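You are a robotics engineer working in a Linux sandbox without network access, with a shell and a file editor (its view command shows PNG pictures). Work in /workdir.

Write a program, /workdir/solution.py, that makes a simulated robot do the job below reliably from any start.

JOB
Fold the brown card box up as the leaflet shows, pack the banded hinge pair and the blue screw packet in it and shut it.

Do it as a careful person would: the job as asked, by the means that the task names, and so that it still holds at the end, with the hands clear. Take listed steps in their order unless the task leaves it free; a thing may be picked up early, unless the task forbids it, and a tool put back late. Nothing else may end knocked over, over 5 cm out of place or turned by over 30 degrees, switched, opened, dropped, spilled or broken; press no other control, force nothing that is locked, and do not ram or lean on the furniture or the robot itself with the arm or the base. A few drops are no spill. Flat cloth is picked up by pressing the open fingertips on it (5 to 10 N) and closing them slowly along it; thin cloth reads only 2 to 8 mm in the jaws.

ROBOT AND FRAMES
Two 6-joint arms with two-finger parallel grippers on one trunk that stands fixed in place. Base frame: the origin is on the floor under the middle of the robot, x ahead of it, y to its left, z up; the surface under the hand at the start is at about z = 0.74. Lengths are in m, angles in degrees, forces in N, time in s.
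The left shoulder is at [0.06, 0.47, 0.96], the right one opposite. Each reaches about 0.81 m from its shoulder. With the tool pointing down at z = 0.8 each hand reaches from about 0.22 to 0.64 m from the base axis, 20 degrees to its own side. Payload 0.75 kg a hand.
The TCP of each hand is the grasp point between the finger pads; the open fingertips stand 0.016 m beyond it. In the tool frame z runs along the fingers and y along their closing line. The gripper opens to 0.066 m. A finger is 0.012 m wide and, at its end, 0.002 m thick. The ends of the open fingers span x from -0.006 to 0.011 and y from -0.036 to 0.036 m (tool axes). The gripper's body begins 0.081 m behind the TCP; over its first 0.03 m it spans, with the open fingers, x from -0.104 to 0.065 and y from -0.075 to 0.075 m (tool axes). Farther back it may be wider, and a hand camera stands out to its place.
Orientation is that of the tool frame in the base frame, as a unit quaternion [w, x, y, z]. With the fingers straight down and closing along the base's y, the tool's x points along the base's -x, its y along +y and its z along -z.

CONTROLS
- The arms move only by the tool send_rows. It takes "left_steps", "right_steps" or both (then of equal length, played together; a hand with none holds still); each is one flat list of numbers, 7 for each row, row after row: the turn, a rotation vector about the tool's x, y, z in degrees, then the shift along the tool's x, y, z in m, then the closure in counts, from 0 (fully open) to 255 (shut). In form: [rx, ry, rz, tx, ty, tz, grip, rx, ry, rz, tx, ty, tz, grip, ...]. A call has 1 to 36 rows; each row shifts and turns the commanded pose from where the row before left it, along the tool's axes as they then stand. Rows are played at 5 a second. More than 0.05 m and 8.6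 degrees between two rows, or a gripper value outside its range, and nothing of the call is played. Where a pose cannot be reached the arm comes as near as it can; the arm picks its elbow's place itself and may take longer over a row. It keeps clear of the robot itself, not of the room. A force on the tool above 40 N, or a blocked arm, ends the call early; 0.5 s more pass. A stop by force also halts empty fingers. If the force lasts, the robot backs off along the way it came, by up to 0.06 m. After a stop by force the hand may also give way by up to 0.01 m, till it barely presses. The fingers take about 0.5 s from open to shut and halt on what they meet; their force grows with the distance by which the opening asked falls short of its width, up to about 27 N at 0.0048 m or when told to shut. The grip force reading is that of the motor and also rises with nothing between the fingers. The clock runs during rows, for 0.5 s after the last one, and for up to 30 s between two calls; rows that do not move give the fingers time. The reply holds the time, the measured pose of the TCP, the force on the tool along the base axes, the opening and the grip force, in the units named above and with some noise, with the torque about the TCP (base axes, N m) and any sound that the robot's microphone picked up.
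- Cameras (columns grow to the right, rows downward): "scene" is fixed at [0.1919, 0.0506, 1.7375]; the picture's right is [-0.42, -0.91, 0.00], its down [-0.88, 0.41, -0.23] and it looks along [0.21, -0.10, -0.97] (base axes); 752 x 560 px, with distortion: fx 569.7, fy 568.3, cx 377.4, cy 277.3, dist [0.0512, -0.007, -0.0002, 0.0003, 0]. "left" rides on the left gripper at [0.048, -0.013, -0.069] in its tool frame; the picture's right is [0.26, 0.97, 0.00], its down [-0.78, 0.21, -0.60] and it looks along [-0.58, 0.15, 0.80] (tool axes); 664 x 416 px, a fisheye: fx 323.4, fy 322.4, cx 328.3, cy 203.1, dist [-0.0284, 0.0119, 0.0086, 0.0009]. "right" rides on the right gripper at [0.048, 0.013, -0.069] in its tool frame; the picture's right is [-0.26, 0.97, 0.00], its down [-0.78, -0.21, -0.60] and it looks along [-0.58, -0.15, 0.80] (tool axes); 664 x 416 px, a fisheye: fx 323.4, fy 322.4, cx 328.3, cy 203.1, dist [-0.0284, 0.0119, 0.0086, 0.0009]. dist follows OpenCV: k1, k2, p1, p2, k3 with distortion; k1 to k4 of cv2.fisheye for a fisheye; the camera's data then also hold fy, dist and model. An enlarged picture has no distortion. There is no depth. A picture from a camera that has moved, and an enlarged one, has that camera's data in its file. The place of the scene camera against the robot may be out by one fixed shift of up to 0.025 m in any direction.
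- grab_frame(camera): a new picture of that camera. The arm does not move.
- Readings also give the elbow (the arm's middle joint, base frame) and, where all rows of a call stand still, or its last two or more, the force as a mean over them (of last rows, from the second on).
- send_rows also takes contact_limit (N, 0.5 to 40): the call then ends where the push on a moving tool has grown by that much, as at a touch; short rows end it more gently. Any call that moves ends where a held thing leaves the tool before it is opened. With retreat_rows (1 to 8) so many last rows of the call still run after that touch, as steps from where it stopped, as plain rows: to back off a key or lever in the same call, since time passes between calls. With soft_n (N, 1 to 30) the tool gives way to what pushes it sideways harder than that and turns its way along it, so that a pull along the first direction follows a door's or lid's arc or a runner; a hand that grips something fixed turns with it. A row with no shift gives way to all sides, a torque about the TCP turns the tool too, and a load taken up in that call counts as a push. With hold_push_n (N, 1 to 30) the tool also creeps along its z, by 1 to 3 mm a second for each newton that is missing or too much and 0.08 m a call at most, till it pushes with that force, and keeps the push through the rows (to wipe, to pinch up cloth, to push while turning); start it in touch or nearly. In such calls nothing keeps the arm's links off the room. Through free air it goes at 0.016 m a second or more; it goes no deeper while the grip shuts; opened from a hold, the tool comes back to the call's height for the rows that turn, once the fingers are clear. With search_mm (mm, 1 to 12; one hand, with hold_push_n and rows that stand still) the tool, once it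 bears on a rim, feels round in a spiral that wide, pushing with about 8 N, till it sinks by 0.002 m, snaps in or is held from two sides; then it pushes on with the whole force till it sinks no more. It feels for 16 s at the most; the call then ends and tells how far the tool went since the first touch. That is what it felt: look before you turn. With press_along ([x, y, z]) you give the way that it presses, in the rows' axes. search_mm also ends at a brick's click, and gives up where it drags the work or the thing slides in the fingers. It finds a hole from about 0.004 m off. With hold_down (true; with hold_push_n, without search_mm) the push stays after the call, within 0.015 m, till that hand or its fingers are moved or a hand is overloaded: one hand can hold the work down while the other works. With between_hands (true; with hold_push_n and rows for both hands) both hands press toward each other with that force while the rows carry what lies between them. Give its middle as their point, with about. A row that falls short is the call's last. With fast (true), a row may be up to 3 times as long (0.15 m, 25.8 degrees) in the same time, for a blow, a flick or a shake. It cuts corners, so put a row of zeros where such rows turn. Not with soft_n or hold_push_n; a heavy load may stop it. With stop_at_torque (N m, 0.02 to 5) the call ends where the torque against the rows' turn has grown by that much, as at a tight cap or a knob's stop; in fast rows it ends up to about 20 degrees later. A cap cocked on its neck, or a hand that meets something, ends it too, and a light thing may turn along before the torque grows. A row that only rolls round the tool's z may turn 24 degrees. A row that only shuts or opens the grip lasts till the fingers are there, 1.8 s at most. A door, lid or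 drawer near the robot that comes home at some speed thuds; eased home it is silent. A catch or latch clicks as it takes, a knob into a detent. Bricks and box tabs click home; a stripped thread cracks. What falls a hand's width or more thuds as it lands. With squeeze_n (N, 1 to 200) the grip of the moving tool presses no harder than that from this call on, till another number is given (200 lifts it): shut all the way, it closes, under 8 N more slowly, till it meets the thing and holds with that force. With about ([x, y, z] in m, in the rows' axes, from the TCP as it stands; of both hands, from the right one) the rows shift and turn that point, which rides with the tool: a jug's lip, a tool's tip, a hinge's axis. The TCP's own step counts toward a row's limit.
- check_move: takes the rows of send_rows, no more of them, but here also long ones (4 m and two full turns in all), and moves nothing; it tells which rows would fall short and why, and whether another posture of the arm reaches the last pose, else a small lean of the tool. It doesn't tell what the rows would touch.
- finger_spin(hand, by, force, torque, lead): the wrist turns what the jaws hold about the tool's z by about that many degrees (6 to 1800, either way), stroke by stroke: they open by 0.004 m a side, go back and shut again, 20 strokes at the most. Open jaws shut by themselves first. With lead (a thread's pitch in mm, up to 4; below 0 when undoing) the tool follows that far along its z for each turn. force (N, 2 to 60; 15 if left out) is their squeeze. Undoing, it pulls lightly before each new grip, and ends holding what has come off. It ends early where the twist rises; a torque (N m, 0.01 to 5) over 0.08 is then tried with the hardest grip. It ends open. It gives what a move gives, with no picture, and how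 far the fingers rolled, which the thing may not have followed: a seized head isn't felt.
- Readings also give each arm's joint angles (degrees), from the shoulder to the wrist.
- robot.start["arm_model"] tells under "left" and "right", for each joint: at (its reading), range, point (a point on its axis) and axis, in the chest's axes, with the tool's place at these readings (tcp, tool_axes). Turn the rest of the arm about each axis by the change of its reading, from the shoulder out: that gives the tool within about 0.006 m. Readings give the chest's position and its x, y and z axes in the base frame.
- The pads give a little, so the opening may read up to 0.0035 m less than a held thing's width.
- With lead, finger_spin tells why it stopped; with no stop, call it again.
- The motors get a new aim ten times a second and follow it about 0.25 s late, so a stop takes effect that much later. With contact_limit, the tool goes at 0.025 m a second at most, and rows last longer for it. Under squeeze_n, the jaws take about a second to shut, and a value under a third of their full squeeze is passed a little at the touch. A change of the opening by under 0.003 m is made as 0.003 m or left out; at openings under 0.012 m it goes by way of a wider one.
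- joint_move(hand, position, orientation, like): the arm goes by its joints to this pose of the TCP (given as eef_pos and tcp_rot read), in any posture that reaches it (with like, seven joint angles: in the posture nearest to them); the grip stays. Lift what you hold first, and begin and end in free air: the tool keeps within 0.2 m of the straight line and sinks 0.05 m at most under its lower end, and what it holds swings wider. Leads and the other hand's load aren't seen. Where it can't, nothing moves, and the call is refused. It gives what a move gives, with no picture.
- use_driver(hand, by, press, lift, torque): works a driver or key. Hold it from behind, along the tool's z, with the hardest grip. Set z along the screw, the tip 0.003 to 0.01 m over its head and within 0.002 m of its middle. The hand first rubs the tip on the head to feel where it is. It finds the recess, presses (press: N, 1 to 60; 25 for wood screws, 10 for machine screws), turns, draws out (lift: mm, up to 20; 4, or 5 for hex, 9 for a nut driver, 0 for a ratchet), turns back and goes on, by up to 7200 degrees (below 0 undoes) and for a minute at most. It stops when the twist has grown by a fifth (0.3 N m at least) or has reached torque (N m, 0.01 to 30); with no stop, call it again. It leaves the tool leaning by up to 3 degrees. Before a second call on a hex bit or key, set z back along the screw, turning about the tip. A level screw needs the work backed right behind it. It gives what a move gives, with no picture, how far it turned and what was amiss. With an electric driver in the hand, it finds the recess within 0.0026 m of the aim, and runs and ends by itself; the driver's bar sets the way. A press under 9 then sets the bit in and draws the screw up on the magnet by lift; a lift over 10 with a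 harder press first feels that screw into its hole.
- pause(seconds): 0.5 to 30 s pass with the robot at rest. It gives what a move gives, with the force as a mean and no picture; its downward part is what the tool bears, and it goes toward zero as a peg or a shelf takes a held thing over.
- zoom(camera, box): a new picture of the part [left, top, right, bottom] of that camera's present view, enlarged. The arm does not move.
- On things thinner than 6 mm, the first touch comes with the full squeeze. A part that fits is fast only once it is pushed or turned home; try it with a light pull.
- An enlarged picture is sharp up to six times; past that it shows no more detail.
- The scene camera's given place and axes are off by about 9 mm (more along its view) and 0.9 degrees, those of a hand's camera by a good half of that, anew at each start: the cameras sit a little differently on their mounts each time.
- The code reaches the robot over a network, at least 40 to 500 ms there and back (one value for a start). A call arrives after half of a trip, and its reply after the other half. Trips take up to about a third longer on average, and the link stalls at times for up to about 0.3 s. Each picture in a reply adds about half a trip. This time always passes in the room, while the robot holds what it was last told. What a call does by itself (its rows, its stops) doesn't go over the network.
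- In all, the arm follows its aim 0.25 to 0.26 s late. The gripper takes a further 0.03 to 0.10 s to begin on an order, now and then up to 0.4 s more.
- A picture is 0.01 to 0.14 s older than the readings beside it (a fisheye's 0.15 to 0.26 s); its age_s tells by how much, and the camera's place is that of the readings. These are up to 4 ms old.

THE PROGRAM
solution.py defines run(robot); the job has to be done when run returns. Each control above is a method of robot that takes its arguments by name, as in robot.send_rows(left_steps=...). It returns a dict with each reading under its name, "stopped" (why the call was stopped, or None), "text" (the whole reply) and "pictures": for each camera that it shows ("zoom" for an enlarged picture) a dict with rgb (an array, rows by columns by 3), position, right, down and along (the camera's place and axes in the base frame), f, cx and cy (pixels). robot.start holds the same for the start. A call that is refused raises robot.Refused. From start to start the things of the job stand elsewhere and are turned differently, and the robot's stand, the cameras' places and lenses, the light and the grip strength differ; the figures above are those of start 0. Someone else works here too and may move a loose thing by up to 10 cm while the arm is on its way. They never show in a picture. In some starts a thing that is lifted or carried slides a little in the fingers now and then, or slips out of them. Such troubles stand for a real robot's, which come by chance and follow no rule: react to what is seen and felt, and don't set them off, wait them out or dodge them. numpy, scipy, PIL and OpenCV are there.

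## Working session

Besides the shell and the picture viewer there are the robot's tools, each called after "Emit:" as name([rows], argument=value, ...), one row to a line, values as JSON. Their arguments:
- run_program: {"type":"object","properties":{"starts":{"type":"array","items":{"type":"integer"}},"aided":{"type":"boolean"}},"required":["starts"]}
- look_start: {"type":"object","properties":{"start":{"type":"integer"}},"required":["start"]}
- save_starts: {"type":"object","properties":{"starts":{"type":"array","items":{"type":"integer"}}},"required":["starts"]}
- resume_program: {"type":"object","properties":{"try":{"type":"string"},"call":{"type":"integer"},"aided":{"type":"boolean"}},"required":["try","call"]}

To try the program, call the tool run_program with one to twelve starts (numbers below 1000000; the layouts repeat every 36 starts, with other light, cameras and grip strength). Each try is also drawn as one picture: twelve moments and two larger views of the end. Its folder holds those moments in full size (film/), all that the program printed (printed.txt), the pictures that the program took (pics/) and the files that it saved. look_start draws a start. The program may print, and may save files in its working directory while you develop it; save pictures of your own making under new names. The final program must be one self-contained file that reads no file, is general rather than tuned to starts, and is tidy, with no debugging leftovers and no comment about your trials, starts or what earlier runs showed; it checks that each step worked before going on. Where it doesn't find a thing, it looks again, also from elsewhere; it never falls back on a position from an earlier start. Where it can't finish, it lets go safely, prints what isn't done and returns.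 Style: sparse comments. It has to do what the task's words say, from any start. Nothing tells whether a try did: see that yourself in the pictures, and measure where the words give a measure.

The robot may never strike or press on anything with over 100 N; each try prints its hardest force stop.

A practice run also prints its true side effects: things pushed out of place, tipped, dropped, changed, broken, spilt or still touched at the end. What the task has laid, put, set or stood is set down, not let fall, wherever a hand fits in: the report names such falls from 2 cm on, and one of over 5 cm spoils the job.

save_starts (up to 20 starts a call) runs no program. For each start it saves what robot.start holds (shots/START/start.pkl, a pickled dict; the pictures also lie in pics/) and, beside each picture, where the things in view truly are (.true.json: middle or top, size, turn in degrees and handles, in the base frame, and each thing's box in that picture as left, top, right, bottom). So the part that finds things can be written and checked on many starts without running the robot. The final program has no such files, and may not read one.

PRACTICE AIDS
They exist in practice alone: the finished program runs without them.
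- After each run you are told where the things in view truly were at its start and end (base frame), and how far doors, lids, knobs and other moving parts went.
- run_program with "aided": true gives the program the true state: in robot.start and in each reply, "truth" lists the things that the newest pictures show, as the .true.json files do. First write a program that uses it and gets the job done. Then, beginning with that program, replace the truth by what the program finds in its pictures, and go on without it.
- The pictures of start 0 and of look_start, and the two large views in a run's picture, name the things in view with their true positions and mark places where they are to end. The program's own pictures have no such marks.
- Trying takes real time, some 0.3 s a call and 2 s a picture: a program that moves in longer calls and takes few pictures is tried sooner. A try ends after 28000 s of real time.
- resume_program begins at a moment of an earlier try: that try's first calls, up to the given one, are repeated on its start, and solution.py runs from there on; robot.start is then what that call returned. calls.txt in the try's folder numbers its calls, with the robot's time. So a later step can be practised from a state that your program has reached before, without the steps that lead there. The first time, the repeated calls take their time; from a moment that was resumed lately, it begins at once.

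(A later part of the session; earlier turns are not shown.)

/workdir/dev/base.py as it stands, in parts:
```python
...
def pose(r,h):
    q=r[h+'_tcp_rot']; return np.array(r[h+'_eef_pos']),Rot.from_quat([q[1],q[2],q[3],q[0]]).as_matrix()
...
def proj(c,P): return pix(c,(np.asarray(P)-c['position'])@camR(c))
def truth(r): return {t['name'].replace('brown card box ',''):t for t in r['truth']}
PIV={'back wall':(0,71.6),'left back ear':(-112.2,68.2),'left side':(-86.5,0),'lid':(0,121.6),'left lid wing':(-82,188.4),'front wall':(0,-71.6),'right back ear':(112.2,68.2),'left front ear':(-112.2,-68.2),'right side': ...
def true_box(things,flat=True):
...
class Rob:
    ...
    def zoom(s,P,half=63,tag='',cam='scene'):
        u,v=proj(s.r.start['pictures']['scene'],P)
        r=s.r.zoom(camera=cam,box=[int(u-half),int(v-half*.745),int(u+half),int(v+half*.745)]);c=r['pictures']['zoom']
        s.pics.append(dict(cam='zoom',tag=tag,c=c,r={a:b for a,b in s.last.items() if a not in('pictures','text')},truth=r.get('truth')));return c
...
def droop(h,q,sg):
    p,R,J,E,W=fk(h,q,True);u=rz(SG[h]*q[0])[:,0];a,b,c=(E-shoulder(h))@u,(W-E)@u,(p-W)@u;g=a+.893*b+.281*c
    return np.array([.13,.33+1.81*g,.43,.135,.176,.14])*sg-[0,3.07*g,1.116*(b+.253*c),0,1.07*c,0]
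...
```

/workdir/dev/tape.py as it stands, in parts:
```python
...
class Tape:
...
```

```bash
cd /workdir; cat > dev/p0_kin.py <<'E'
"""Folds the card box, packs the hinge pair and the screw packet, and shuts it. Lengths are in mm, angles in degrees."""
from collections import namedtuple

import cv2
import numpy as np
from scipy import ndimage, optimize
from scipy.spatial.transform import Rotation

X, Y, Z = np.eye(3)
TABLE = 740.0
HANDS = ('left', 'right')


class Failed(Exception):
    """A step of the job cannot be done."""


def sin(a):
    return np.sin(np.radians(a))


def cos(a):
    return np.cos(np.radians(a))


def atan(y, x):
    return np.degrees(np.arctan2(y, x))


def wrap(a, period=360):
    return (a + period / 2) % period - period / 2


def vec(*v):
    return np.array(v, float)


def norm(v):
    return float(np.linalg.norm(v))


def turn(v):
    return cv2.Rodrigues(np.radians(np.asarray(v, float)))[0]


def turn_vector(R):
    return np.degrees(Rotation.from_matrix(R).as_rotvec())


def rx(a):
    return turn(X * a)


def ry(a):
    return turn(Y * a)


def rz(a):
    return turn(Z * a)


# ---------------------------------------------------------------- arms

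UPPER_ARM, ELBOW_SKEW, FOREARM, HAND_LENGTH = 305.9, 11.23, 300.0, 199.7
FLANGE = ry(90)
TIP = vec(2.5, 0, 16)
OPEN = 66.0
STIFFNESS = 1000 * vec(4.5, 7, 3.8, 1.3, 2.5, 0.25)
LOWEST, HIGHEST = vec(-170, -100, 5, -170, -100, -170), vec(170, 68, 174, 170, 122, 170)
EASY = vec(45, 20, 80, 0, 80, 45)

Way = namedtuple('Way', 'tip R gap force')


def tool(azimuth, tilt, roll=0):
    """Fingers leaning from straight down toward the azimuth; at roll 0 the closing line is level."""
    return rz(azimuth) @ ry(180 - tilt) @ rz(roll)


class Arm:
    """Kinematics of one arm, and the command that brings its soft joints to a wanted pose."""

    def __init__(self, name, reading):
        self.name = name
        self.side = -1 if name == 'left' else 1
        self.shoulder = vec(60, -470 * self.side, 960)
        self.offset = np.zeros(6)
        self.shift = np.zeros(3)
        self.way = Way(None, None, OPEN, np.zeros(3))
        self.restart(reading)

    def chain(self, q):
        s = self.side
        A = rz(s * q[0])
        elbow = self.shoulder + A @ ry(q[1] + ELBOW_SKEW)[:, 2] * UPPER_ARM
        B = A @ ry(q[1] + q[2] - 90)
        wrist = elbow + B[:, 0] * FOREARM
        C = B @ rx(s * q[3])
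        D = C @ ry(q[4])
        R = D @ rx(s * q[5]) @ FLANGE
        axes = np.array([s * Z, A[:, 1], A[:, 1], s * B[:, 0], C[:, 1], s * D[:, 0]])
        return wrist + R[:, 2] * HAND_LENGTH, R, axes, np.array([self.shoulder] * 2 + [elbow] + [wrist] * 3)

    def forward(self, q):
        return self.chain(q)[:2]

    def inverse(self, p, R, like):
        s = self.side
        w = p - R[:, 2] * HAND_LENGTH - self.shoulder
        d = norm(w)
        if d >= UPPER_ARM + FOREARM:
            return None
        azimuth = atan(w[1], w[0])
        a = np.degrees(np.arccos((UPPER_ARM ** 2 + d * d - FOREARM ** 2) / (2 * UPPER_ARM * d)))
        b = np.degrees(np.arccos((UPPER_ARM ** 2 + FOREARM ** 2 - d * d) / (2 * UPPER_ARM * FOREARM)))
        q2, q3 = atan(np.hypot(w[0], w[1]), w[2]) - a - ELBOW_SKEW, 180 - b + ELBOW_SKEW
        M = (rz(azimuth) @ ry(q2 + q3 - 90)).T @ R @ FLANGE.T
        q4, q5, q6 = atan(M[1, 0], -M[2, 0]), np.degrees(np.arccos(np.clip(M[0, 0], -1, 1))), atan(M[0, 1], M[0, 2])
        both = [vec(s * azimuth, q2, q3, s * q4, q5, s * q6),
                vec(s * azimuth, q2, q3, s * wrap(q4 + 180), -q5, s * wrap(q6 + 180))]
        return min(both, key=lambda q: np.abs(q - like).sum())

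    def joints(self, reading):
        w, x, y, z = reading[self.name + '_tcp_rot']
        rough = np.delete(np.array(reading[self.name + '_joint angles'], float), 2)
        q = self.inverse(1000 * np.array(reading[self.name + '_eef_pos']), Rotation.from_quat([x, y, z, w]).as_matrix(), rough)
        return rough if q is None else q

    def tip_at(self, q):
        p, R = self.forward(q + self.offset)
        return p + R @ TIP + self.shift, R

    def joints_for(self, tip, R, like):
        q = self.inverse(tip - R @ TIP - self.shift, R, like + self.offset)
        return None if q is None else q - self.offset

    def sag(self, q):
        """The joints' give under gravity, and the half width of their friction band."""
        p, _, _, points = self.chain(q)
        out = rz(self.side * q[0])[:, 0] / 1000
        a, b, c = np.diff(np.array([points[0], points[2], points[3], p]) @ out)
        load = a + 0.893 * b + 0.281 * c
        return -vec(0, 3.07 * load, 1.116 * (b + 0.253 * c), 0, 1.07 * c, 0), vec(0.13, 0.33 + 1.81 * load, 0.43, 0.135, 0.176, 0.14)

    def restart(self, reading):
        self.q = self.joints(reading)
        self.drag, self.travel = vec(0, 0.225, 0.338, 0, 0.353, 0), np.zeros(6)
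        give, band = self.sag(self.q)
        self.command = self.forward(self.q + give + band * self.drag)
        self.way = Way(*self.tip_at(self.q), self.way.gap, np.zeros(3))

    def settle(self, reading):
        """In free air: correct the kept command by what the reading shows."""
        q = self.joints(reading)
        aim = self.inverse(*self.command, q)
        if aim is not None:
            give, band = self.sag(q)
            self.drag = np.where(np.abs(self.travel) > 1, self.drag, np.clip((aim - q - give) / band, -1, 1))
            self.command = self.forward(q + give + band * self.drag)
        self.q = q
        self.way = Way(*self.tip_at(q), self.way.gap, np.zeros(3))

    def row(self, way):
        q = self.joints_for(way.tip, way.R, self.q)
        if q is None:
            raise Failed(f'the {self.name} hand cannot reach its work')
        p, R, axes, points = self.chain(q)
        push = np.cross(axes, p + R @ TIP - points) @ way.force / STIFFNESS
        step = q - self.q
        self.drag = np.clip(self.drag + (step + np.clip(0.2 * push, -0.15, 0.15)) / 0.08, -1, 1)
        self.travel = step + np.where(step * self.travel < 0, 0, self.travel)
        self.q, self.way = q, way
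        give, band = self.sag(q)
        (p0, R0), (p1, R1) = self.command, self.forward(q + give + band * self.drag + push)
        r, t = turn_vector(R0.T @ R1), R0.T @ (p1 - p0)
        over = max(norm(r) / 8.4, norm(t) / 49, 1)
        self.command = p0 + R0 @ t / over, R0 @ turn(r / over)
        return [*(r / over), *(t / over / 1000), np.clip(255 * (1 - way.gap / OPEN), 0, 255)]

    def line(self, ways, speed=25, spin=6, rows=1):
        """Ways cut into rows; a gap of 0 shuts the fingers at once."""
        path, a = [], self.way
        for b in ways:
            b = b._replace(gap=a.gap) if b.gap is None else b
            r = turn_vector(a.R.T @ b.R)
            ramp = a.gap > 0 and b.gap > 0
            n = max(rows, int(np.ceil(max(norm(b.tip - a.tip) / speed, norm(r) / spin))))
            for t in np.arange(1, n + 1) / n:
                path.append(Way(a.tip + (b.tip - a.tip) * t, a.R @ turn(r * t),
                                a.gap + (b.gap - a.gap) * t if ramp else b.gap, a.force + (b.force - a.force) * t))
            a = b
        return path

    def swing(self, way):
        """A move by the joints."""
        q = self.joints_for(way.tip, way.R, EASY)
        if q is None:
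            raise Failed(f'the {self.name} hand cannot reach its work')
        n = 2 + int(max(norm(way.tip - self.way.tip) / 30, np.abs(q - self.q).max() / 5, norm(turn_vector(way.R @ self.way.R.T)) / 5))
        gap = self.way.gap if way.gap is None else way.gap
        return [Way(*self.tip_at(self.q + (q - self.q) * t), gap, np.zeros(3)) for t in np.arange(1, n + 1) / n]


class Rig:
    """Both arms, played together."""

    def __init__(self, robot):
        self.robot, self.reading = robot, robot.start
        self.arms = {h: Arm(h, robot.start) for h in HANDS}
        self.heard = ''

    def play(self, paths, **options):
        """Plays the rows; False if the call was stopped or fell short."""
        n = max(len(p) for p in paths.values())
        paths = {h: p + p[-1:] * (n - len(p)) for h, p in paths.items()}
        for i in range(0, n, 36):
            steps = {h + '_steps': [float(x) for way in p[i:i + 36] for x in self.arms[h].row(way)] for h, p in paths.items()}
            self.note(self.robot.send_rows(**steps, **options))
            if self.reading['stopped']:
                for arm in self.arms.values():
                    arm.restart(self.reading)
                return False
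            if 'out of reach' in self.reading['text']:
                return False
        return True

    def note(self, reading):
        self.reading = reading
        self.heard += reading['text']

    def move(self, hand, *ways, speed=25, spin=6, rows=1, **options):
        return self.play({hand: self.arms[hand].line(ways, speed, spin, rows)}, **options)

    def swing(self, **goals):
        done = self.play({h: self.arms[h].swing(way) for h, way in goals.items()})
        for h in goals:
            self.settle(h)
        return done

    def settle(self, hand):
        self.arms[hand].settle(self.reading)

    def wait(self, seconds):
        self.note(self.robot.pause(seconds=seconds))

    def gap(self, hand):
        return 1000 * self.reading[hand + '_grip_width']

    def tip(self, hand):
        return self.arms[hand].tip_at(self.arms[hand].joints(self.reading))

    def miss(self, hand):
        return self.tip(hand)[0] - self.arms[hand].way.tip
E
cat > dev/aid.py <<'E'
"""Dev only: truth access and printing."""
import numpy as np
from p0_kin import *
np.set_printoptions(precision=1,suppress=True,linewidth=200)
OFF25={'left':[-0.84,-0.38,0.43,2.25,0.49,4.42],'right':[-0.36,0.1,-0.75,1.01,1.49,2.87]}
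PIV={'back wall':(0,71.6),'left side':(-86.5,0),'front wall':(0,-71.6),'right side':(86.5,0)}
def truth(r): return {t['name'].replace('brown card box ',''):t for t in r.get('truth',[])}
def true_box(r):
    T=truth(r)
    if 'brown card box' not in T: return None
    A=[(0,0)];B=[T['brown card box']['centre'][:2]]
    for n,v in PIV.items():
        if n in T: A.append(v);B.append(T[n]['pivot'][:2])
    A=np.array(A,float);B=np.array(B)*1000;a=A-A.mean(0);b=B-B.mean(0)
    yaw=atan((a[:,0]*b[:,1]-a[:,1]*b[:,0]).sum(),(a*b).sum()) if len(A)>2 else wrap(T['brown card box']['yaw'],180)
    return np.r_[B.mean(0)-rz(yaw)[:2,:2]@A.mean(0),TABLE],yaw
def true_angles(r): return {n:t['now'] for n,t in truth(r).items() if 'now' in t}
def short(n): return ''.join(x[0] for x in n.split()) if n!='lid' else 'lid'
def say(s,tag,*hs):
    r=s.reading;b=true_box(r)
    odd=[l[:150] for l in s.heard.split('\n') if not l.startswith(('left_','right_','chest','t:','truth','left joints','right joints','stops so')) and l.strip()];s.heard_all=getattr(s,'heard_all','')+s.heard;s.heard=''
    print(getattr(s.robot,'n',''),tag,*[f"|{h[0]} e{s.miss(h).round().astype(int).tolist()} F{np.round(r[h+'_wrist_force']).astype(int).tolist()} w{s.gap(h):.0f}/{r[h+'_gripper_force']:.0f}".replace(', ',',') for h in hs],
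      ' '.join(f"{short(n)}{v:.0f}" for n,v in sorted(true_angles(r).items()) if abs(v)>2 and abs(v-getattr(s,'said',{}).get(n,0))>1.5),*([f"@{b[0][0]:.0f},{b[0][1]:.0f},{b[1]:.1f}"] if b else []),*odd)
    s.said={**getattr(s,'said',{}),**{n:v for n,v in true_angles(r).items() if abs(v-getattr(s,'said',{}).get(n,0))>1.5}}
E
sed -i "s/self.heard += reading\['text'\]/self.heard += reading['text'] + '\\\\n'/" dev/p0_kin.py; grep -n "heard" dev/p0_kin.py
python3 - <<'E'
import sys;sys.path.insert(0,'/workdir/dev')
import base,p0_kin as k,numpy as np
from tape import load
r=load('018')[0][2]
for h in k.HANDS:
    a=k.Arm(h,r);print(a.q,a.forward(a.q)[0],r[h+'_eef_pos'],np.abs(k.tool(30,20,10)-base.tool(30,20,10)).max(),a.sag(a.q)[0]+a.sag(a.q)[1]*a.drag-base.droop(h,a.q,a.drag))
E
```

```text
210:        self.heard = ''
229:        self.heard += reading['text'] + '\n'
[35.8245 14.7735 85.0814  0.0574 80.8108 35.815 ] [406.4 219.7 983.9] [0.4064, 0.2197, 0.9839] 1.6653345369377348e-16 [0. 0. 0. 0. 0. 0.]
[53.7355 25.4945 71.052  -0.1309 84.2111 53.635 ] [343.3 -84.6 971.3] [0.3433, -0.0846, 0.9713] 1.6653345369377348e-16 [0. 0. 0. 0. 0. 0.]
```

```bash
cd /workdir; cat > dev/m2.py <<'E'
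import sys;sys.path.insert(0,'/workdir/dev')
from p0_kin import *
from aid import *
from tape import Tape
CARD=3.0
class Job(Rig):
    def __init__(s,robot,off):
        super().__init__(robot)
        for h in HANDS: s.arms[h].offset=np.array(off[h],float);s.arms[h].restart(s.reading)
        s.look()
    say=say
    def look(s):
        b=true_box(s.reading)
        if b: s.origin,s.yaw=b
        s.angle={**getattr(s,'angle',{}),**true_angles(s.reading)}
    def at(s,p,R,gap=None,force=(0,0,0)):
        B=rz(s.yaw);return Way(s.origin+B@np.asarray(p,float),B@R,gap,B@np.asarray(force,float))
    def snap(s,half=110):
        c=s.robot.start['pictures']['scene'];d=np.array([c['right'],c['down'],c['along']])@((s.origin+Z*30)/1000-c['position']);u,v=c['cx']+c['f']*d[0]/d[2],c['cy']+c['f']*d[1]/d[2]
        s.robot.zoom(camera='scene',box=[int(u-half),int(v-half*.745),int(u+half),int(v+half*.745)])
    def park(s,*hs):
        s.swing(**{h:Way(vec(300,-300*s.arms[h].side-(0 if h=='right' else -150),980),tool(s.arms[h].side*50,15),OPEN,np.zeros(3)) for h in hs})
    def hold(s,h,p,R,gap=OPEN,force=20):
        p=vec(*p,CARD+6*abs(R[2,0]))
        s.swing(**{h:s.at(p+Z*90,R,gap)});s.move(h,s.at(p+Z*7,R),speed=12);s.settle(h)
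        s.move(h,s.at(p,R),s.at(p,R,force=-force*Z),speed=3,rows=3);s.say('hold',h)
    def unhold(s,h):
        w=s.arms[h].way._replace(force=np.zeros(3));s.move(h,w,w._replace(tip=w.tip+Z*90),speed=15,rows=2)
    def drag(s,h,c,yaw):
        w=s.arms[h].way;D=rz(yaw-s.yaw)
        s.move(h,w._replace(tip=vec(*c,TABLE)+D@(w.tip-s.origin),R=D@w.R),speed=8,spin=3);s.say('slid',h);s.look()
    def straddle(s,crease,out,R0):
        crease=vec(*crease,0);out=vec(*out,0);axis=np.cross(out,Z)
        def way(lean,gap,back=0.5,z=CARD,push=20,shut=False):
            Q=turn(axis*lean);return s.at(crease-out*back+Z*z+Q@out*gap/2,Q@R0,0 if shut else gap,-push*Z)
        return way
    def strokes(s,h,crease,out,L,R0,n):
        P=s.straddle(crease,out,R0);wide=L+6;a=-np.degrees(2.6/wide)
        s.swing(**{h:P(a,wide,3.5,80,0)});s.move(h,P(a,wide,3.5,9,0),speed=12);s.settle(h)
        s.move(h,P(a,wide,3.5,push=0),P(a,wide,3.5),speed=3,rows=2)
        s.move(h,P(a,L,shut=True),rows=2,squeeze_n=12);w=L-2
        for k in range(n):
            s.move(h,P(52,w,shut=True),spin=4);s.say('rolled',h)
            s.move(h,P(52,wide),rows=2);s.move(h,P(0,wide),spin=5)
            if k<n-1: s.move(h,P(0,w-3,shut=True),rows=4);w=s.gap(h)
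        s.move(h,P(0,wide,push=0),P(0,wide,z=9,push=0),rows=2);s.say('stroked',h)
    def over(s,h,crease,out,L,R0,hold,lean=50,back=15):
        P=s.straddle(crease,out,R0);w=L*cos(38)+back
        s.move(h,P(0,OPEN,back,9,0),speed=6);s.move(h,P(0,OPEN,back,push=0),P(0,OPEN,back),speed=3,rows=2)
        s.move(h,P(0,w-2,back),P(20,w-8,back),P(35,w-16,back),P(45,24,back),P(lean,8,back),spin=3,rows=5,squeeze_n=20);s.say('over',h)
        if hold: s.wait(hold)
        s.move(h,P(lean,60,back),P(0,60,back),spin=5,rows=6);s.move(h,P(0,60,back,push=0),P(0,60,back,65,0),speed=12,rows=2);s.say('off',h)
    def press(s,h,crease,out,L,R0,hold,top=176):
        P=s.straddle(crease,out,R0);back=L+6
        def arc(t,r=28):
            u,z=r*cos(t)+1.5*sin(t)+back,r*sin(t)-1.5*cos(t)-1.5;return P(atan(z,u),min(np.hypot(u,z),OPEN),back)
        s.move(h,P(0,OPEN,back-14,65,0),P(0,OPEN,back-14,12,0),P(0,OPEN,back,9,0),speed=10);s.move(h,P(0,OPEN,back,push=0),P(0,OPEN,back),speed=3,rows=2)
        s.move(h,*[arc(t) for t in np.linspace(65,top,12)],spin=4,rows=2,squeeze_n=27);s.say('pressed',h)
        if hold: s.wait(hold)
        s.move(h,*[arc(t) for t in np.linspace(top,70,6)],P(0,OPEN,back),spin=5,rows=2);s.move(h,P(0,OPEN,back,push=0),P(0,OPEN,back-10,8,0),P(0,OPEN,back-10,65,0),speed=12,rows=2);s.say('off',h)
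    def ear(s,sx,ey,hold=0,end=10):
        h='left';R=tool(-90,20 if ey<0 else 0)
        def P(x,y,gap,z=22): return s.at((sx*(86.5+x+gap/2),ey*(68.2+y),z),R,gap)
        s.swing(left=P(30,38,20,85));s.move(h,P(30,38,20),speed=12);s.settle(h)
        s.move(h,P(5,40,20),P(-15,38,36),P(-32,24,54),P(-38,0,60),speed=6);s.say('ear a',h);s.move(h,P(-34,-22,56),speed=6);s.say('ear b',h)
        s.move(h,P(-24,-28,30),P(2-end,-28,end),speed=3,rows=4,squeeze_n=25);s.say('ear shut',h)
        if hold: s.wait(hold)
        s.move(h,P(-34,-20,50),P(-38,0,56),P(-36,22,54),P(-36,22,54,85),speed=8,rows=3);s.say('ear off',h)
E
cat > solution.py <<'E'
import sys;sys.path.insert(0,'/workdir/dev')
from m2 import *
def run(robot):
    b=Job(Tape(robot),OFF25)
    b.park('left','right');b.robot.grab_frame(camera='scene')
    b.hold('left',(0,40),tool(-90,0),force=10);b.drag('left',(385,145),0);b.unhold('left');b.look()
    b.strokes('left',(0,-128.3),(0,-1),46.7,tool(0,0),1);b.unhold('left');b.look()
    for sx in(1,-1):
        a=('left',(sx*86.5,10),(sx,0),50,tool(-90,0))
        b.strokes(*a,2);b.look();b.over(*a,20);b.look()
    b.park('left');b.hold('right',(0,-30),tool(90,40));b.look()
    for sx in(1,-1): b.ear(sx,1);b.look()
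    b.unhold('right');b.park('left');b.hold('right',(0,-112),tool(90,40),44);b.look()
    for sx in(1,-1): b.ear(sx,-1);b.look()
    b.unhold('right');b.park('left','right');b.snap();b.say('ears')
E
```

```text
(no output)
```

Emit:
run_program(starts=[25], aided=true)

```text
start 25: the program crashed; ended at 196 s after 70 calls; force stops 2, the hardest at 40 N; side effects: pk box left dust is still touched; picture: runs/019_start25/film.png
truly, at the start (base frame, m): brown card box middle [0.354, 0.162, 0.741], turned 1.0 degrees; banded hinge pair middle [0.326, -0.119, 0.749], turned -51.0 degrees; brown card box inside top [0.354, 0.164, 0.743], turned 1.0 degrees; blue screw packet middle [0.49, -0.056, 0.751], turned 145.0 degrees; steel rod middle [0.337, -0.268, 0.809], turned -90.0 degrees; brown card box back wall middle [0.352, 0.259, 0.741], turned to -0.0 degrees (shut 90.0, open 0.0); brown card box inner wall middle [0.358, 0.009, 0.741], turned to -0.0 degrees (shut 90.0, open 0.0); brown card box right back ear middle [0.463, 0.261, 0.741], turned to 0.0 degrees (shut 90.0, open 0.0); brown card box right side middle [0.466, 0.164, 0.741], turned to -0.0 degrees (shut 90.0, open 0.0); brown card box wall top middle [0.357, 0.037, 0.741], turned to -0.0 degrees (shut 90.0, open 0.0); lugged wing middle [0.405, -0.304, 0.805], turned 90.0 degrees; brown card box front wall middle [0.356, 0.065, 0.741], turned to -0.0 degrees (shut 90.0, open 0.0); brown card box lid middle [0.35, 0.35, 0.741], turned to -0.0 degrees (shut 90.0, open 0.0); brass finial middle [0.274, -0.268, 0.769], turned -90.0 degrees; brown card box right lid wing middle [0.451, 0.355, 0.741], turned to 0.0 degrees (shut 90.0, open 0.0); brown card box left front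 ear middle [0.245, 0.062, 0.741], turned to -0.0 degrees (shut 90.0, open 0.0)
truly, at the end (base frame, m): brown card box middle [0.328, 0.098, 0.742], turned 73.0 degrees; banded hinge pair middle [0.326, -0.119, 0.749], turned -51.0 degrees; brown card box inside top [0.326, 0.099, 0.743], turned 73.0 degrees; blue screw packet middle [0.497, -0.076, 0.751], turned 152.0 degrees; brown card box right side middle [0.355, 0.187, 0.766], turned to 74.9 degrees (shut 90.0, open 0.0); brown card box right back ear middle [0.263, 0.214, 0.766], turned to 2.1 degrees (shut 90.0, open 0.0); brown card box right front ear middle [0.449, 0.158, 0.766], turned to -1.1 degrees (shut 90.0, open 0.0); brown card box back wall middle [0.235, 0.127, 0.742], turned to 0.0 degrees (shut 90.0, open 0.0); brown card box front wall middle [0.42, 0.069, 0.742], turned to 0.1 degrees (shut 90.0, open 0.0); brown card box wall top middle [0.447, 0.061, 0.742], turned to 0.2 degrees (shut 90.0, open 0.0); brown card box left side middle [0.296, -0.006, 0.754], turned to 29.1 degrees (shut 90.0, open 0.0); brown card box left back ear middle [0.204, 0.023, 0.754], turned to 0.9 degrees (shut 90.0, open 0.0); brown card box inner wall middle [0.474, 0.053, 0.742], turned to 0.0 degrees (shut 90.0, open 0.0); brown card box lid middle [0.148, 0.154, 0.742], turned to -0.0 degrees (shut 90.0, open 0.0); brown card box left front ear middle [0.389, -0.034, 0.754], turned to 0.0 degrees (shut 90.0, open 0.0); brown card box right lid wing middle [0.175, 0.251, 0.742], turned to 0.4 degrees (shut 90.0, open 0.0)
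truly, parts that move: brown card box back wall turns from 90 (shut) to 0 (open) degrees: -0 at the start, -6.2 to 3.5 on the way, 0 at the end; brown card box inner wall turns from 90 (shut) to 0 (open) degrees: -0 at the start, -0 to 0.7 on the way, 0 at the end; brown card box right back ear turns from 90 (shut) to 0 (open) degrees: 0 at the start, -19.4 to 15.9 on the way, 2.1 at the end; brown card box right side turns from 90 (shut) to 0 (open) degrees: -0 at the start, -0 to 127.5 on the way, 74.9 at the end; brown card box wall top turns from 90 (shut) to 0 (open) degrees: -0 at the start, -0.5 to 0.4 on the way, 0.2 at the end; brown card box front wall turns from 90 (shut) to 0 (open) degrees: -0 at the start, -0.1 to 2.1 on the way, 0.1 at the end; brown card box lid turns from 90 (shut) to 0 (open) degrees: -0 at the start, -1.3 to 4.6 on the way, -0 at the end; brown card box right lid wing turns from 90 (shut) to 0 (open) degrees: 0 at the start, 0 to 0.4 on the way, 0.4 at the end
378,159,0.4
49 over |l e[3,-12,21] F[-12,10,36] w30/17 ls80 @407,151,1.6
52 off |l e[2,-16,36] F[0,0,-3] w59/0 ls38 @407,151,0.6 stopped (left hand): the force on the tool passed its limit at 40 N (the readings are from after the stop); the commanded pose is now the measured one
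56 hold |r e[-1,-1,0] F[6,11,18] w66/0  @406,149,0.8
59 ear a |l e[16,19,5] F[2,13,6] w59/0 bw-6 lid5 rbe12 rfe-5 rs122 @402,147,2.2
60 ear b |l e[17,37,4] F[-6,27,15] w57/1 rfe-2 rs119 @404,145,1.3
61 ear shut |l e[15,32,3] F[-8,26,12] w10/2 rbe5 rfe-9 rs115 @417,142,-5.2
62 ear off |l e[0,0,0] F[2,0,-3] w56/0 rbe-10 rs111 @385,142,14.1 stopped in row 17 (left hand): the arm was blocked (hand on something outside); the commanded pose is now the measured one
65 ear a |l e[0,0,0] F[2,-1,-1] w36/0 ls29 rbe-4 rs80 @314,104,70.4 stopped in row 9 (left hand): the arm was blocked (hand on the other arm); the commanded pose is now the measured one stopped in row 10 (left hand): the arm was blocked (hand on the other arm); the commanded pose is now the measured one stopped in row 13 (right hand): the force on the tool passed its limit at 40 N (the readings are from after the stop); the commanded pose is now the m
66 ear b |l e[2,61,0] F[-2,16,-2] w59/0 rbe16 rs98 @321,100,70.8 left hand out of reach, approached as far as the arm can: row 6 (row 6: the arm would meet the other arm; short by 0.003 m and 0.0 degrees)
67 ear shut |l e[-1,63,-1] F[6,7,-9] w9/0 rbe2 rs88 @324,94,70.4
68 ear off |l e[-16,63,-10] F[3,0,-22] w54/0 rs75 @328,98,72.9
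Traceback (most recent call last):
  File "solution.py", line 13, in run
    b.unhold('right');b.park('left');b.hold('right',(0,-112),tool(90,40),44);b.look()
                                     ~~~~~~^^^^^^^^^^^^^^^^^^^^^^^^^^^^^^^^^
  File "/workdir/dev/m2.py", line 25, in hold
    s.swing(**{h:s.at(p+Z*90,R,gap)});s.move(h,s.at(p+Z*7,R),speed=12);s.settle(h)
    ~~~~~~~^^^^^^^^^^^^^^^^^^^^^^^^^^
  File "/workdir/dev/p0_kin.py", line 235, in swing
    done = self.play({h: self.arms[h].swing(way) for h, way in goals.items()})
                         ~~~~~~~~~~~~~~~~~~^^^^^
  File "/workdir/dev/p0_kin.py", line 198, in swing
    raise Failed(f'the {self.name} hand cannot reach its work')
p0_kin.Failed: the right hand cannot reach its work
```

```bash
cd /workdir; head -14 runs/019_start25/printed.txt | cut -c1-260; python3 - <<'E'
import sys;sys.path.insert(0,'/workdir/dev')
from tape import load
from aid import *
T=load('019')
for i in range(8,50):
    n,k,r=T[i];b=true_box(r);a=true_angles(r)
    print(i,n[:5],len(k.get('left_steps',[]))//7,np.array(r['left_eef_pos'])*1000,r['left_wrist_force'],round(r['left_grip_width']*1000,1),r['left_gripper_force'],b[0][:2],round(b[1],1),{short(x):v for x,v in a.items() if abs(v)>2},r['stopped'] and 'STOP')
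E
```

```text
5 hold |l e[0,-1,1] F[2,-2,14] w66/0  @355,161,1.4
6 slid |l e[-4,1,1] F[-8,5,12] w65/0  @381,146,0.9
12 rolled |l e[-7,8,-16] F[2,-2,7] w0/0  @381,152,0.0
15 stroked |l e[-3,0,-2] F[1,-4,-3] w53/0  @382,156,-0.3
21 rolled |l e[-4,0,1] F[-6,0,23] w47/10 rs54 @381,156,0.5
25 rolled |l e[-5,-1,1] F[-5,1,23] w42/10 rs74 @382,157,0.4
28 stroked |l e[-2,2,-3] F[-2,0,-3] w56/0 rs35 @382,158,0.2
31 over |l e[2,3,1] F[6,-3,17] w8/0 rs127 @375,161,0.6
34 off |l e[1,2,-1] F[-1,0,-2] w60/0 rs75 @371,161,0.7
39 rolled |l e[5,-4,-4] F[-4,4,2] w19/0 ls3 @376,157,1.3 left hand out of reach, approached as far as the arm can: row 5 (row 5: the arm would meet the robot's body; short by 0.004 m and 1.0 degrees)
43 rolled |l e[6,-5,2] F[-4,6,12] w45/10 ls53 @382,157,1.1
46 stroked |l e[3,-6,4] F[1,-2,-3] w56/0 ls22 @378,159,0.4
49 over |l e[3,-12,21] F[-12,10,36] w30/17 ls80 @407,151,1.6
52 off |l e[2,-16,36] F[0,0,-3] w59/0 ls38 @407,151,0.6 stopped (left hand): the force on the tool passed its limit at 40 N (the readings are from after the stop); the commanded pose is now the measured one
8 send_ 23 [388.9  -9.6 834.5] [-5.1, 8.4, 0.3] 52.9 0.1 [382.8 145.1] 0.7 {} None
9 send_ 7 [387.   -8.9 761.8] [-0.4, 0.4, 1.1] 52.9 0.2 [382.8 145.1] 0.7 {} None
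10 send_ 4 [387.7  -9.9 759.4] [3.1, -3.8, 23.5] 52.7 0.0 [383.2 144.4] 0.9 {} None
11 send_ 2 [386.6 -11.7 759.2] [4.3, -7.4, 18.5] 43.5 2.5 [382.5 146.9] 0.8 {} None
12 send_ 14 [373.2  21.2 749.9] [1.6, -2.0, 7.4] 0.0 0.0 [381.2 151.8] 0.0 {} None
13 send_ 2 [372.9  11.  768.3] [-1.5, -2.8, 21.6] 50.0 0.0 [380.8 154.6] -0.2 {} None
14 send_ 11 [382.7 -12.4 758.6] [-5.0, 4.8, 18.8] 52.9 0.1 [381.6 156.4] -0.4 {} None
15 send_ 4 [385.3 -11.5 761.7] [1.1, -3.9, -2.9] 52.9 0.0 [382.3 156.4] -0.3 {} None
16 send_ 8 [387.  -12.9 853.5] [-0.2, 0.5, -2.2] 52.9 0.0 [382.3 156.4] -0.3 {} None
17 send_ 24 [496.6 160.6 832. ] [6.2, -4.8, -1.2] 55.9 0.0 [382.1 156.3] -0.1 {} None
18 send_ 6 [496.9 162.8 763.1] [0.7, -0.3, 0.8] 55.9 0.1 [382.1 156.3] -0.1 {} None
19 send_ 5 [496.9 161.5 756.4] [9.2, -4.2, 21.4] 55.9 0.0 [382.1 156.3] -0.1 {} None
20 send_ 2 [494.  161.8 756.5] [5.1, -3.7, 23.0] 49.4 9.3 [382.6 156.4] -0.3 {} None
21 send_ 14 [464.  151.9 773.4] [-6.5, 0.3, 22.8] 46.7 10.0 [381.2 156.4] 0.5 {'rs': 54.2} None
22 send_ 2 [465.1 151.6 774.8] [-1.4, -2.5, 20.7] 53.2 0.1 [380.8 157. ] 0.0 {'rs': 22.5} None
23 send_ 11 [495.4 161.8 757.9] [-5.0, 3.7, 18.0] 55.9 0.4 [380.6 157.2] 0.2 {'rs': 22.2} None
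24 send_ 4 [490.8 161.5 758. ] [5.6, -3.7, 10.6] 44.0 9.6 [381.9 157. ] 0.0 {'rs': 21.6} None
25 send_ 14 [462.3 151.  771.5] [-5.2, 0.8, 22.6] 42.4 10.2 [381.6 157.4] 0.4 {'rs': 74.5} None
26 send_ 2 [465.7 151.  775.8] [-0.5, -3.3, 10.8] 54.8 0.0 [381.6 157.6] 0.4 {'rs': 35.3} None
27 send_ 11 [495.3 160.8 758.1] [-4.1, 2.2, 17.4] 56.4 0.3 [381.4 157.6] 0.3 {'rs': 35.3} None
28 send_ 4 [496.1 162.7 760.7] [-1.7, -0.1, -2.7] 56.4 0.1 [381.9 158.4] 0.2 {'rs': 35.3} None
29 send_ 2 [489.6 164.2 761.8] [6.1, -4.1, -2.6] 65.9 0.0 [381.9 158.4] 0.2 {'rs': 35.3} None
30 send_ 4 [488.4 164.1 757.9] [4.8, -1.9, 20.5] 65.6 0.0 [381.9 158.4] 0.2 {'rs': 35.3} None
31 send_ 27 [443.3 157.5 757.5] [5.6, -2.6, 16.8] 8.4 0.0 [375.4 161. ] 0.6 {'rs': 126.6} None
32 pause 0 [442.1 157.7 757.3] [4.2, -0.9, 20.6] 7.8 0.1 [374.4 161.2] 0.6 {'rs': 127.5} None
33 send_ 16 [484.4 168.1 758.2] [-1.5, 4.9, 18.0] 59.4 0.1 [371.1 161.4] 0.9 {'rs': 74.9} None
34 send_ 8 [486.8 166.3 818.8] [-1.2, 0.4, -1.9] 59.7 0.1 [371.1 161.2] 0.7 {'rs': 74.9} None
35 send_ 11 [263.2 163.7 832. ] [3.2, -3.4, -1.4] 55.6 0.2 [371.2 161.2] 0.7 {'rs': 74.9} None
36 send_ 6 [260.7 163.  767.1] [1.0, -1.0, 1.5] 55.6 0.0 [371.2 161.2] 0.7 {'rs': 74.9} None
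37 send_ 6 [260.  163.6 757.6] [-2.8, 2.5, 13.3] 55.6 0.1 [371.6 161.2] 0.9 {'rs': 74.9} None
38 send_ 2 [260.3 163.5 757.5] [-3.3, 2.7, 15.2] 55.1 9.6 [371.8 161.4] 0.9 {'rs': 74.9} None
39 send_ 14 [287.5 166.1 762.9] [-4.5, 4.4, 1.5] 18.9 0.1 [376.4 157.2] 1.3 {'ls': 3.1, 'rs': 74.5} None
40 send_ 2 [285.3 164.  770.6] [3.5, -3.2, 5.1] 54.8 0.1 [378.4 156.4] 1.5 {'ls': 3.1, 'rs': 74.5} None
41 send_ 11 [260.9 161.5 759. ] [3.5, -3.5, 0.1] 55.9 0.4 [376.6 159.6] 1.1 {'ls': 3.1, 'rs': 74.5} None
42 send_ 4 [261.7 162.  758.8] [-5.3, 2.2, 9.0] 47.3 9.4 [375.8 159.8] 0.7 {'ls': 3.6, 'rs': 74.4} None
43 send_ 13 [288.8 165.  768.2] [-4.4, 5.5, 11.9] 45.1 9.7 [381.8 156.8] 1.1 {'ls': 53.2, 'rs': 74.4} None
44 send_ 2 [287.1 164.8 770.3] [6.4, -4.6, 3.0] 55.6 0.0 [382.4 157.2] 1.3 {'ls': 21.9, 'rs': 74.4} None
45 send_ 11 [261.1 160.9 758.9] [3.4, -3.5, 2.8] 56.2 0.4 [378.6 158.8] 0.6 {'ls': 21.6, 'rs': 74.1} None
46 send_ 4 [261.1 157.7 768.4] [1.0, -1.6, -3.4] 55.9 0.1 [377.6 158.6] 0.4 {'ls': 21.6, 'rs': 74.1} None
47 send_ 3 [279.3 153.  771.8] [-2.4, 3.2, 0.7] 65.9 0.0 [381.8 158.8] 0.9 {'ls': 21.3, 'rs': 74.1} None
48 send_ 4 [275.8 158.2 758.4] [0.5, -4.1, 10.6] 65.9 0.0 [382.4 159. ] 1.3 {'ls': 20.8, 'rs': 74.1} None
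49 send_ 27 [318.7 155.4 772. ] [-12.5, 10.2, 35.7] 30.5 16.7 [407.2 151.4] 1.6 {'ls': 80.1, 'rs': 73.9} None
```

```bash
cd /workdir; echo "019 28" > dev/resume.txt; cat > solution.py <<'E'
import sys;sys.path.insert(0,'/workdir/dev')
from m2 import *
def run(robot):
    b=Job(Tape(robot),OFF25)
    b.park('left','right');b.robot.grab_frame(camera='scene')
    b.hold('left',(0,40),tool(-90,0),force=10);b.drag('left',(385,145),0);b.unhold('left');b.look()
    b.strokes('left',(0,-128.3),(0,-1),46.7,tool(0,0),1);b.unhold('left');b.look()
    a=('left',(86.5,10),(1,0),50,tool(-90,0));h='left'
    b.strokes(*a,2);b.look()
    P=b.straddle(a[1],a[2],a[4]);back=15
    b.move(h,P(0,OPEN,back,9,0),speed=6);b.move(h,P(0,OPEN,back,push=0),P(0,OPEN,back),speed=3,rows=2);b.say('land',h)
    b.move(h,P(0,57,back),P(0,54,back,shut=True),rows=3,squeeze_n=11);b.say('pinch',h)
    for lean in(8,16,24,32,40,48,54,54):
        b.move(h,P(lean,b.gap(h)-2,back,shut=True),spin=4,speed=4);b.say(f'lean {lean}',h)
    b.move(h,P(lean,b.gap(h)-2,back,shut=True),rows=3,squeeze_n=27);b.say('hard',h)
    b.robot.grab_frame(camera='left')
E
```

```text
(no output)
```

Emit:
resume_program(try="019_start25", call=28, aided=true)

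```text
start 25: the program ran to its end; ended at 83 s after 13 calls; force stops 3, the hardest at 47 N; side effects: pk box is still touched; pk box right side is still touched; picture: runs/020_start25/film.png
truly, at the start (base frame, m): brown card box middle [0.354, 0.162, 0.741], turned 1.0 degrees; banded hinge pair middle [0.326, -0.119, 0.749], turned -51.0 degrees; brown card box inside top [0.354, 0.164, 0.743], turned 1.0 degrees; blue screw packet middle [0.49, -0.056, 0.751], turned 145.0 degrees; steel rod middle [0.337, -0.268, 0.809], turned -90.0 degrees; brown card box back wall middle [0.352, 0.259, 0.741], turned to -0.0 degrees (shut 90.0, open 0.0); brown card box inner wall middle [0.358, 0.009, 0.741], turned to -0.0 degrees (shut 90.0, open 0.0); brown card box right back ear middle [0.463, 0.261, 0.741], turned to 0.0 degrees (shut 90.0, open 0.0); brown card box right side middle [0.466, 0.164, 0.741], turned to -0.0 degrees (shut 90.0, open 0.0); brown card box wall top middle [0.357, 0.037, 0.741], turned to -0.0 degrees (shut 90.0, open 0.0); lugged wing middle [0.405, -0.304, 0.805], turned 90.0 degrees; brown card box front wall middle [0.356, 0.065, 0.741], turned to -0.0 degrees (shut 90.0, open 0.0); brown card box lid middle [0.35, 0.35, 0.741], turned to -0.0 degrees (shut 90.0, open 0.0); brass finial middle [0.274, -0.268, 0.769], turned -90.0 degrees; brown card box right lid wing middle [0.451, 0.355, 0.741], turned to 0.0 degrees (shut 90.0, open 0.0); brown card box left front ear middle [0.245, 0.062, 0.741], turned to -0.0 degrees (shut 90.0, open 0.0)
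truly, at the end (base frame, m): brown card box middle [0.374, 0.158, 0.745], turned 0.0 degrees; banded hinge pair middle [0.326, -0.119, 0.749], turned -51.0 degrees; brown card box inside top [0.374, 0.16, 0.747], turned 0.0 degrees; blue screw packet middle [0.492, -0.058, 0.751], turned 145.0 degrees; brown card box right side middle [0.442, 0.157, 0.766], turned to 134.5 degrees (shut 90.0, open 0.0); brown card box right back ear middle [0.443, 0.254, 0.766], turned to -1.0 degrees (shut 90.0, open 0.0); brown card box right front ear middle [0.442, 0.06, 0.766], turned to -0.7 degrees (shut 90.0, open 0.0); brown card box back wall middle [0.375, 0.255, 0.746], turned to 0.6 degrees (shut 90.0, open 0.0); brown card box front wall middle [0.373, 0.061, 0.745], turned to 0.4 degrees (shut 90.0, open 0.0); brown card box wall top middle [0.373, 0.033, 0.746], turned to -0.2 degrees (shut 90.0, open 0.0); brown card box inner wall middle [0.373, 0.005, 0.746], turned to 0.2 degrees (shut 90.0, open 0.0); brown card box right lid wing middle [0.476, 0.348, 0.751], turned to 0.0 degrees (shut 90.0, open 0.0); brown card box left side middle [0.263, 0.159, 0.741], turned to 2.6 degrees (shut 90.0, open 0.0); brown card box lid middle [0.376, 0.346, 0.747], turned to 0.0 degrees (shut 90.0, open 0.0); steel rod middle [0.337, -0.268, 0.809], turned -90.0 degrees; brown card box left back ear middle [0.264, 0.255, 0.742], turned to 0.4 degrees (shut 90.0, open 0.0)
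truly, parts that move: brown card box back wall turns from 90 (shut) to 0 (open) degrees: -0 at the start, -0 to 0.6 on the way, 0.6 at the end; brown card box inner wall turns from 90 (shut) to 0 (open) degrees: -0 at the start, -0 to 0.7 on the way, 0.2 at the end; brown card box right back ear turns from 90 (shut) to 0 (open) degrees: 0 at the start, -1 to 0.1 on the way, -1 at the end; brown card box right side turns from 90 (shut) to 0 (open) degrees: -0 at the start, -0 to 134.5 on the way, 134.5 at the end; brown card box wall top turns from 90 (shut) to 0 (open) degrees: -0 at the start, -0.5 to -0 on the way, -0.2 at the end; brown card box front wall turns from 90 (shut) to 0 (open) degrees: -0 at the start, -0.1 to 0.4 on the way, 0.4 at the end; brown card box lid turns from 90 (shut) to 0 (open) degrees: -0 at the start, -0.1 to -0 on the way, 0 at the end; brown card box right lid wing turns from 90 (shut) to 0 (open) degrees: 0 at the start, 0 to 0 on the way, 0 at the end
28 stroked |l e[-2,2,-3] F[-2,0,-3] w56/0 rs35 @382,158,0.2
30 land |l e[0,1,0] F[4,0,19] w65/0  @382,158,0.2
31 pinch |l e[-5,1,0] F[-1,0,27] w44/5 rs47 @382,158,0.4
32 lean 8 |l e[-3,1,0] F[5,-4,10] w35/1 rs67 @382,158,0.4
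33 lean 16 |l e[-4,1,0] F[4,-5,10] w23/2 rs89 @382,158,0.4
34 lean 24 |l e[-4,2,-2] F[4,-3,8] w2/30 rs112 @376,159,0.4
35 lean 32 |l e[3,3,2] F[7,-4,17] w2/11 rs119 @375,160,0.7
36 lean 40 |l e[2,3,2] F[5,-2,17] w3/12 rs124 @374,160,0.5
37 lean 48 |l e[1,3,2] F[4,-2,17] w2/12 rs131 @373,161,0.4
38 lean 54 |l e[0,0,0] F[1,0,5] w3/13 rs134 @373,161,0.4 stopped in row 2 (left hand): the force on the tool passed its limit at 47 N (the readings are from after the stop); the commanded pose is now the mea
39 lean 54 |l e[0,0,0] F[0,1,7] w3/13  @374,158,-0.4 stopped in row 2 (left hand): the force on the tool passed its limit at 41 N (the readings are from after the stop); the commanded pose is now the mea
40 hard |l e[0,0,0] F[0,0,7] w2/33  @374,158,-0.6 stopped in row 3 (left hand): the force on the tool passed its limit at 47 N (the readings are from after the stop); the commanded pose is now the mea
```

```bash
cd /workdir; python3 - <<'E'
import sys;sys.path.insert(0,'/workdir/dev')
from tape import load
from aid import *
for run,idx in (('019',(9,10,11,18,19,20,36,37,38)),('018',(9,10,11,17,18,19,45,46,47))):
  T=load(run);a=Arm('left',T[0][2]);a.offset=np.array(OFF25['left'])
  for i in idx:
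    r=T[i][2];p,R=a.tip_at(a.joints(r));w=r['left_grip_width']*1000
    print(run,i,(p+R[:,1]*w/2-[0,0,740]).round(1),(p-R[:,1]*w/2-[0,0,740]).round(1),R[:,2].round(3),r['left_wrist_force'],r['left_moment'])
E
```

```text
019 9 [383.2  21.    8.7] [384.  -31.8   5.9] [-0.   0.1 -1. ] [-0.4, 0.4, 1.1] [0.1, 0.04, -0.01]
019 10 [384.3  19.8   5.9] [384.7 -32.9   3.8] [ 0.  0. -1.] [3.1, -3.8, 23.5] [-0.56, 0.13, -0.05]
019 11 [383.2  13.3   5.4] [383.7 -30.2   3.9] [ 0.  0. -1.] [4.3, -7.4, 18.5] [-0.42, 0.13, 0.07]
019 18 [522.1 167.3   7.5] [466.3 167.9  10.1] [-0.  0. -1.] [0.7, -0.3, 0.8] [0.02, 0.11, 0.02]
019 19 [522.2 166.1   0.9] [466.4 166.4   3.3] [-0. -0. -1.] [9.2, -4.2, 21.4] [0.16, 0.59, -0.07]
019 20 [516.  166.5   1.1] [466.7 166.5   3.4] [-0. -0. -1.] [5.1, -3.7, 23.0] [0.14, 0.72, 0.01]
019 36 [287.9 170.   13.3] [232.4 169.2  10.4] [ 0.1 -0.  -1. ] [1.0, -1.0, 1.5] [0.08, 0.09, 0.03]
019 37 [287.3 170.4   3.7] [231.8 170.1   1.1] [ 0. -0. -1.] [-2.8, 2.5, 13.3] [0.23, -0.25, 0.01]
019 38 [287.4 170.3   3.7] [232.4 170.    1. ] [ 0. -0. -1.] [-3.3, 2.7, 15.2] [0.2, -0.34, 0.02]
018 9 [385.8  19.3   6.6] [386.8 -33.5   3.8] [-0.   0.1 -1. ] [-1.4, 1.2, 1.2] [0.1, 0.08, 0.03]
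018 10 [386.2  18.8   3.9] [387.3 -34.    1.3] [ 0.   0.1 -1. ] [7.4, -10.8, 20.8] [0.53, 0.2, 0.03]
018 11 [385.7  18.7   4. ] [386.8 -32.5   1.5] [ 0.   0.1 -1. ] [0.1, 0.0, 16.9] [0.3, -0.03, 0.02]
018 17 [519.6 170.5   2.3] [464.1 169.9   5.4] [-0.1  0.  -1. ] [-1.6, 0.2, 1.2] [0.06, 0.1, 0.03]
018 18 [519.6 170.6   0.9] [464.9 170.    3.5] [-0. -0. -1.] [-0.4, -0.1, 24.9] [0.11, -0.66, 0.07]
018 19 [517.5 170.6   1. ] [467.4 170.2   3.5] [-0. -0. -1.] [5.8, -3.3, 22.8] [0.23, 0.37, -0.02]
018 45 [297.1 164.5   7.3] [241.3 162.9   4.6] [ 0.  0. -1.] [0.0, -1.3, 0.9] [0.08, 0.06, 0.08]
018 46 [297.  164.8   3.7] [241.2 163.3   0.9] [ 0.1 -0.  -1. ] [2.0, -3.6, 27.5] [0.22, -0.02, 0.06]
018 47 [296.7 164.8   3.7] [241.2 163.2   0.9] [ 0.1 -0.  -1. ] [1.8, -4.1, 25.3] [0.09, -0.08, 0.01]
```

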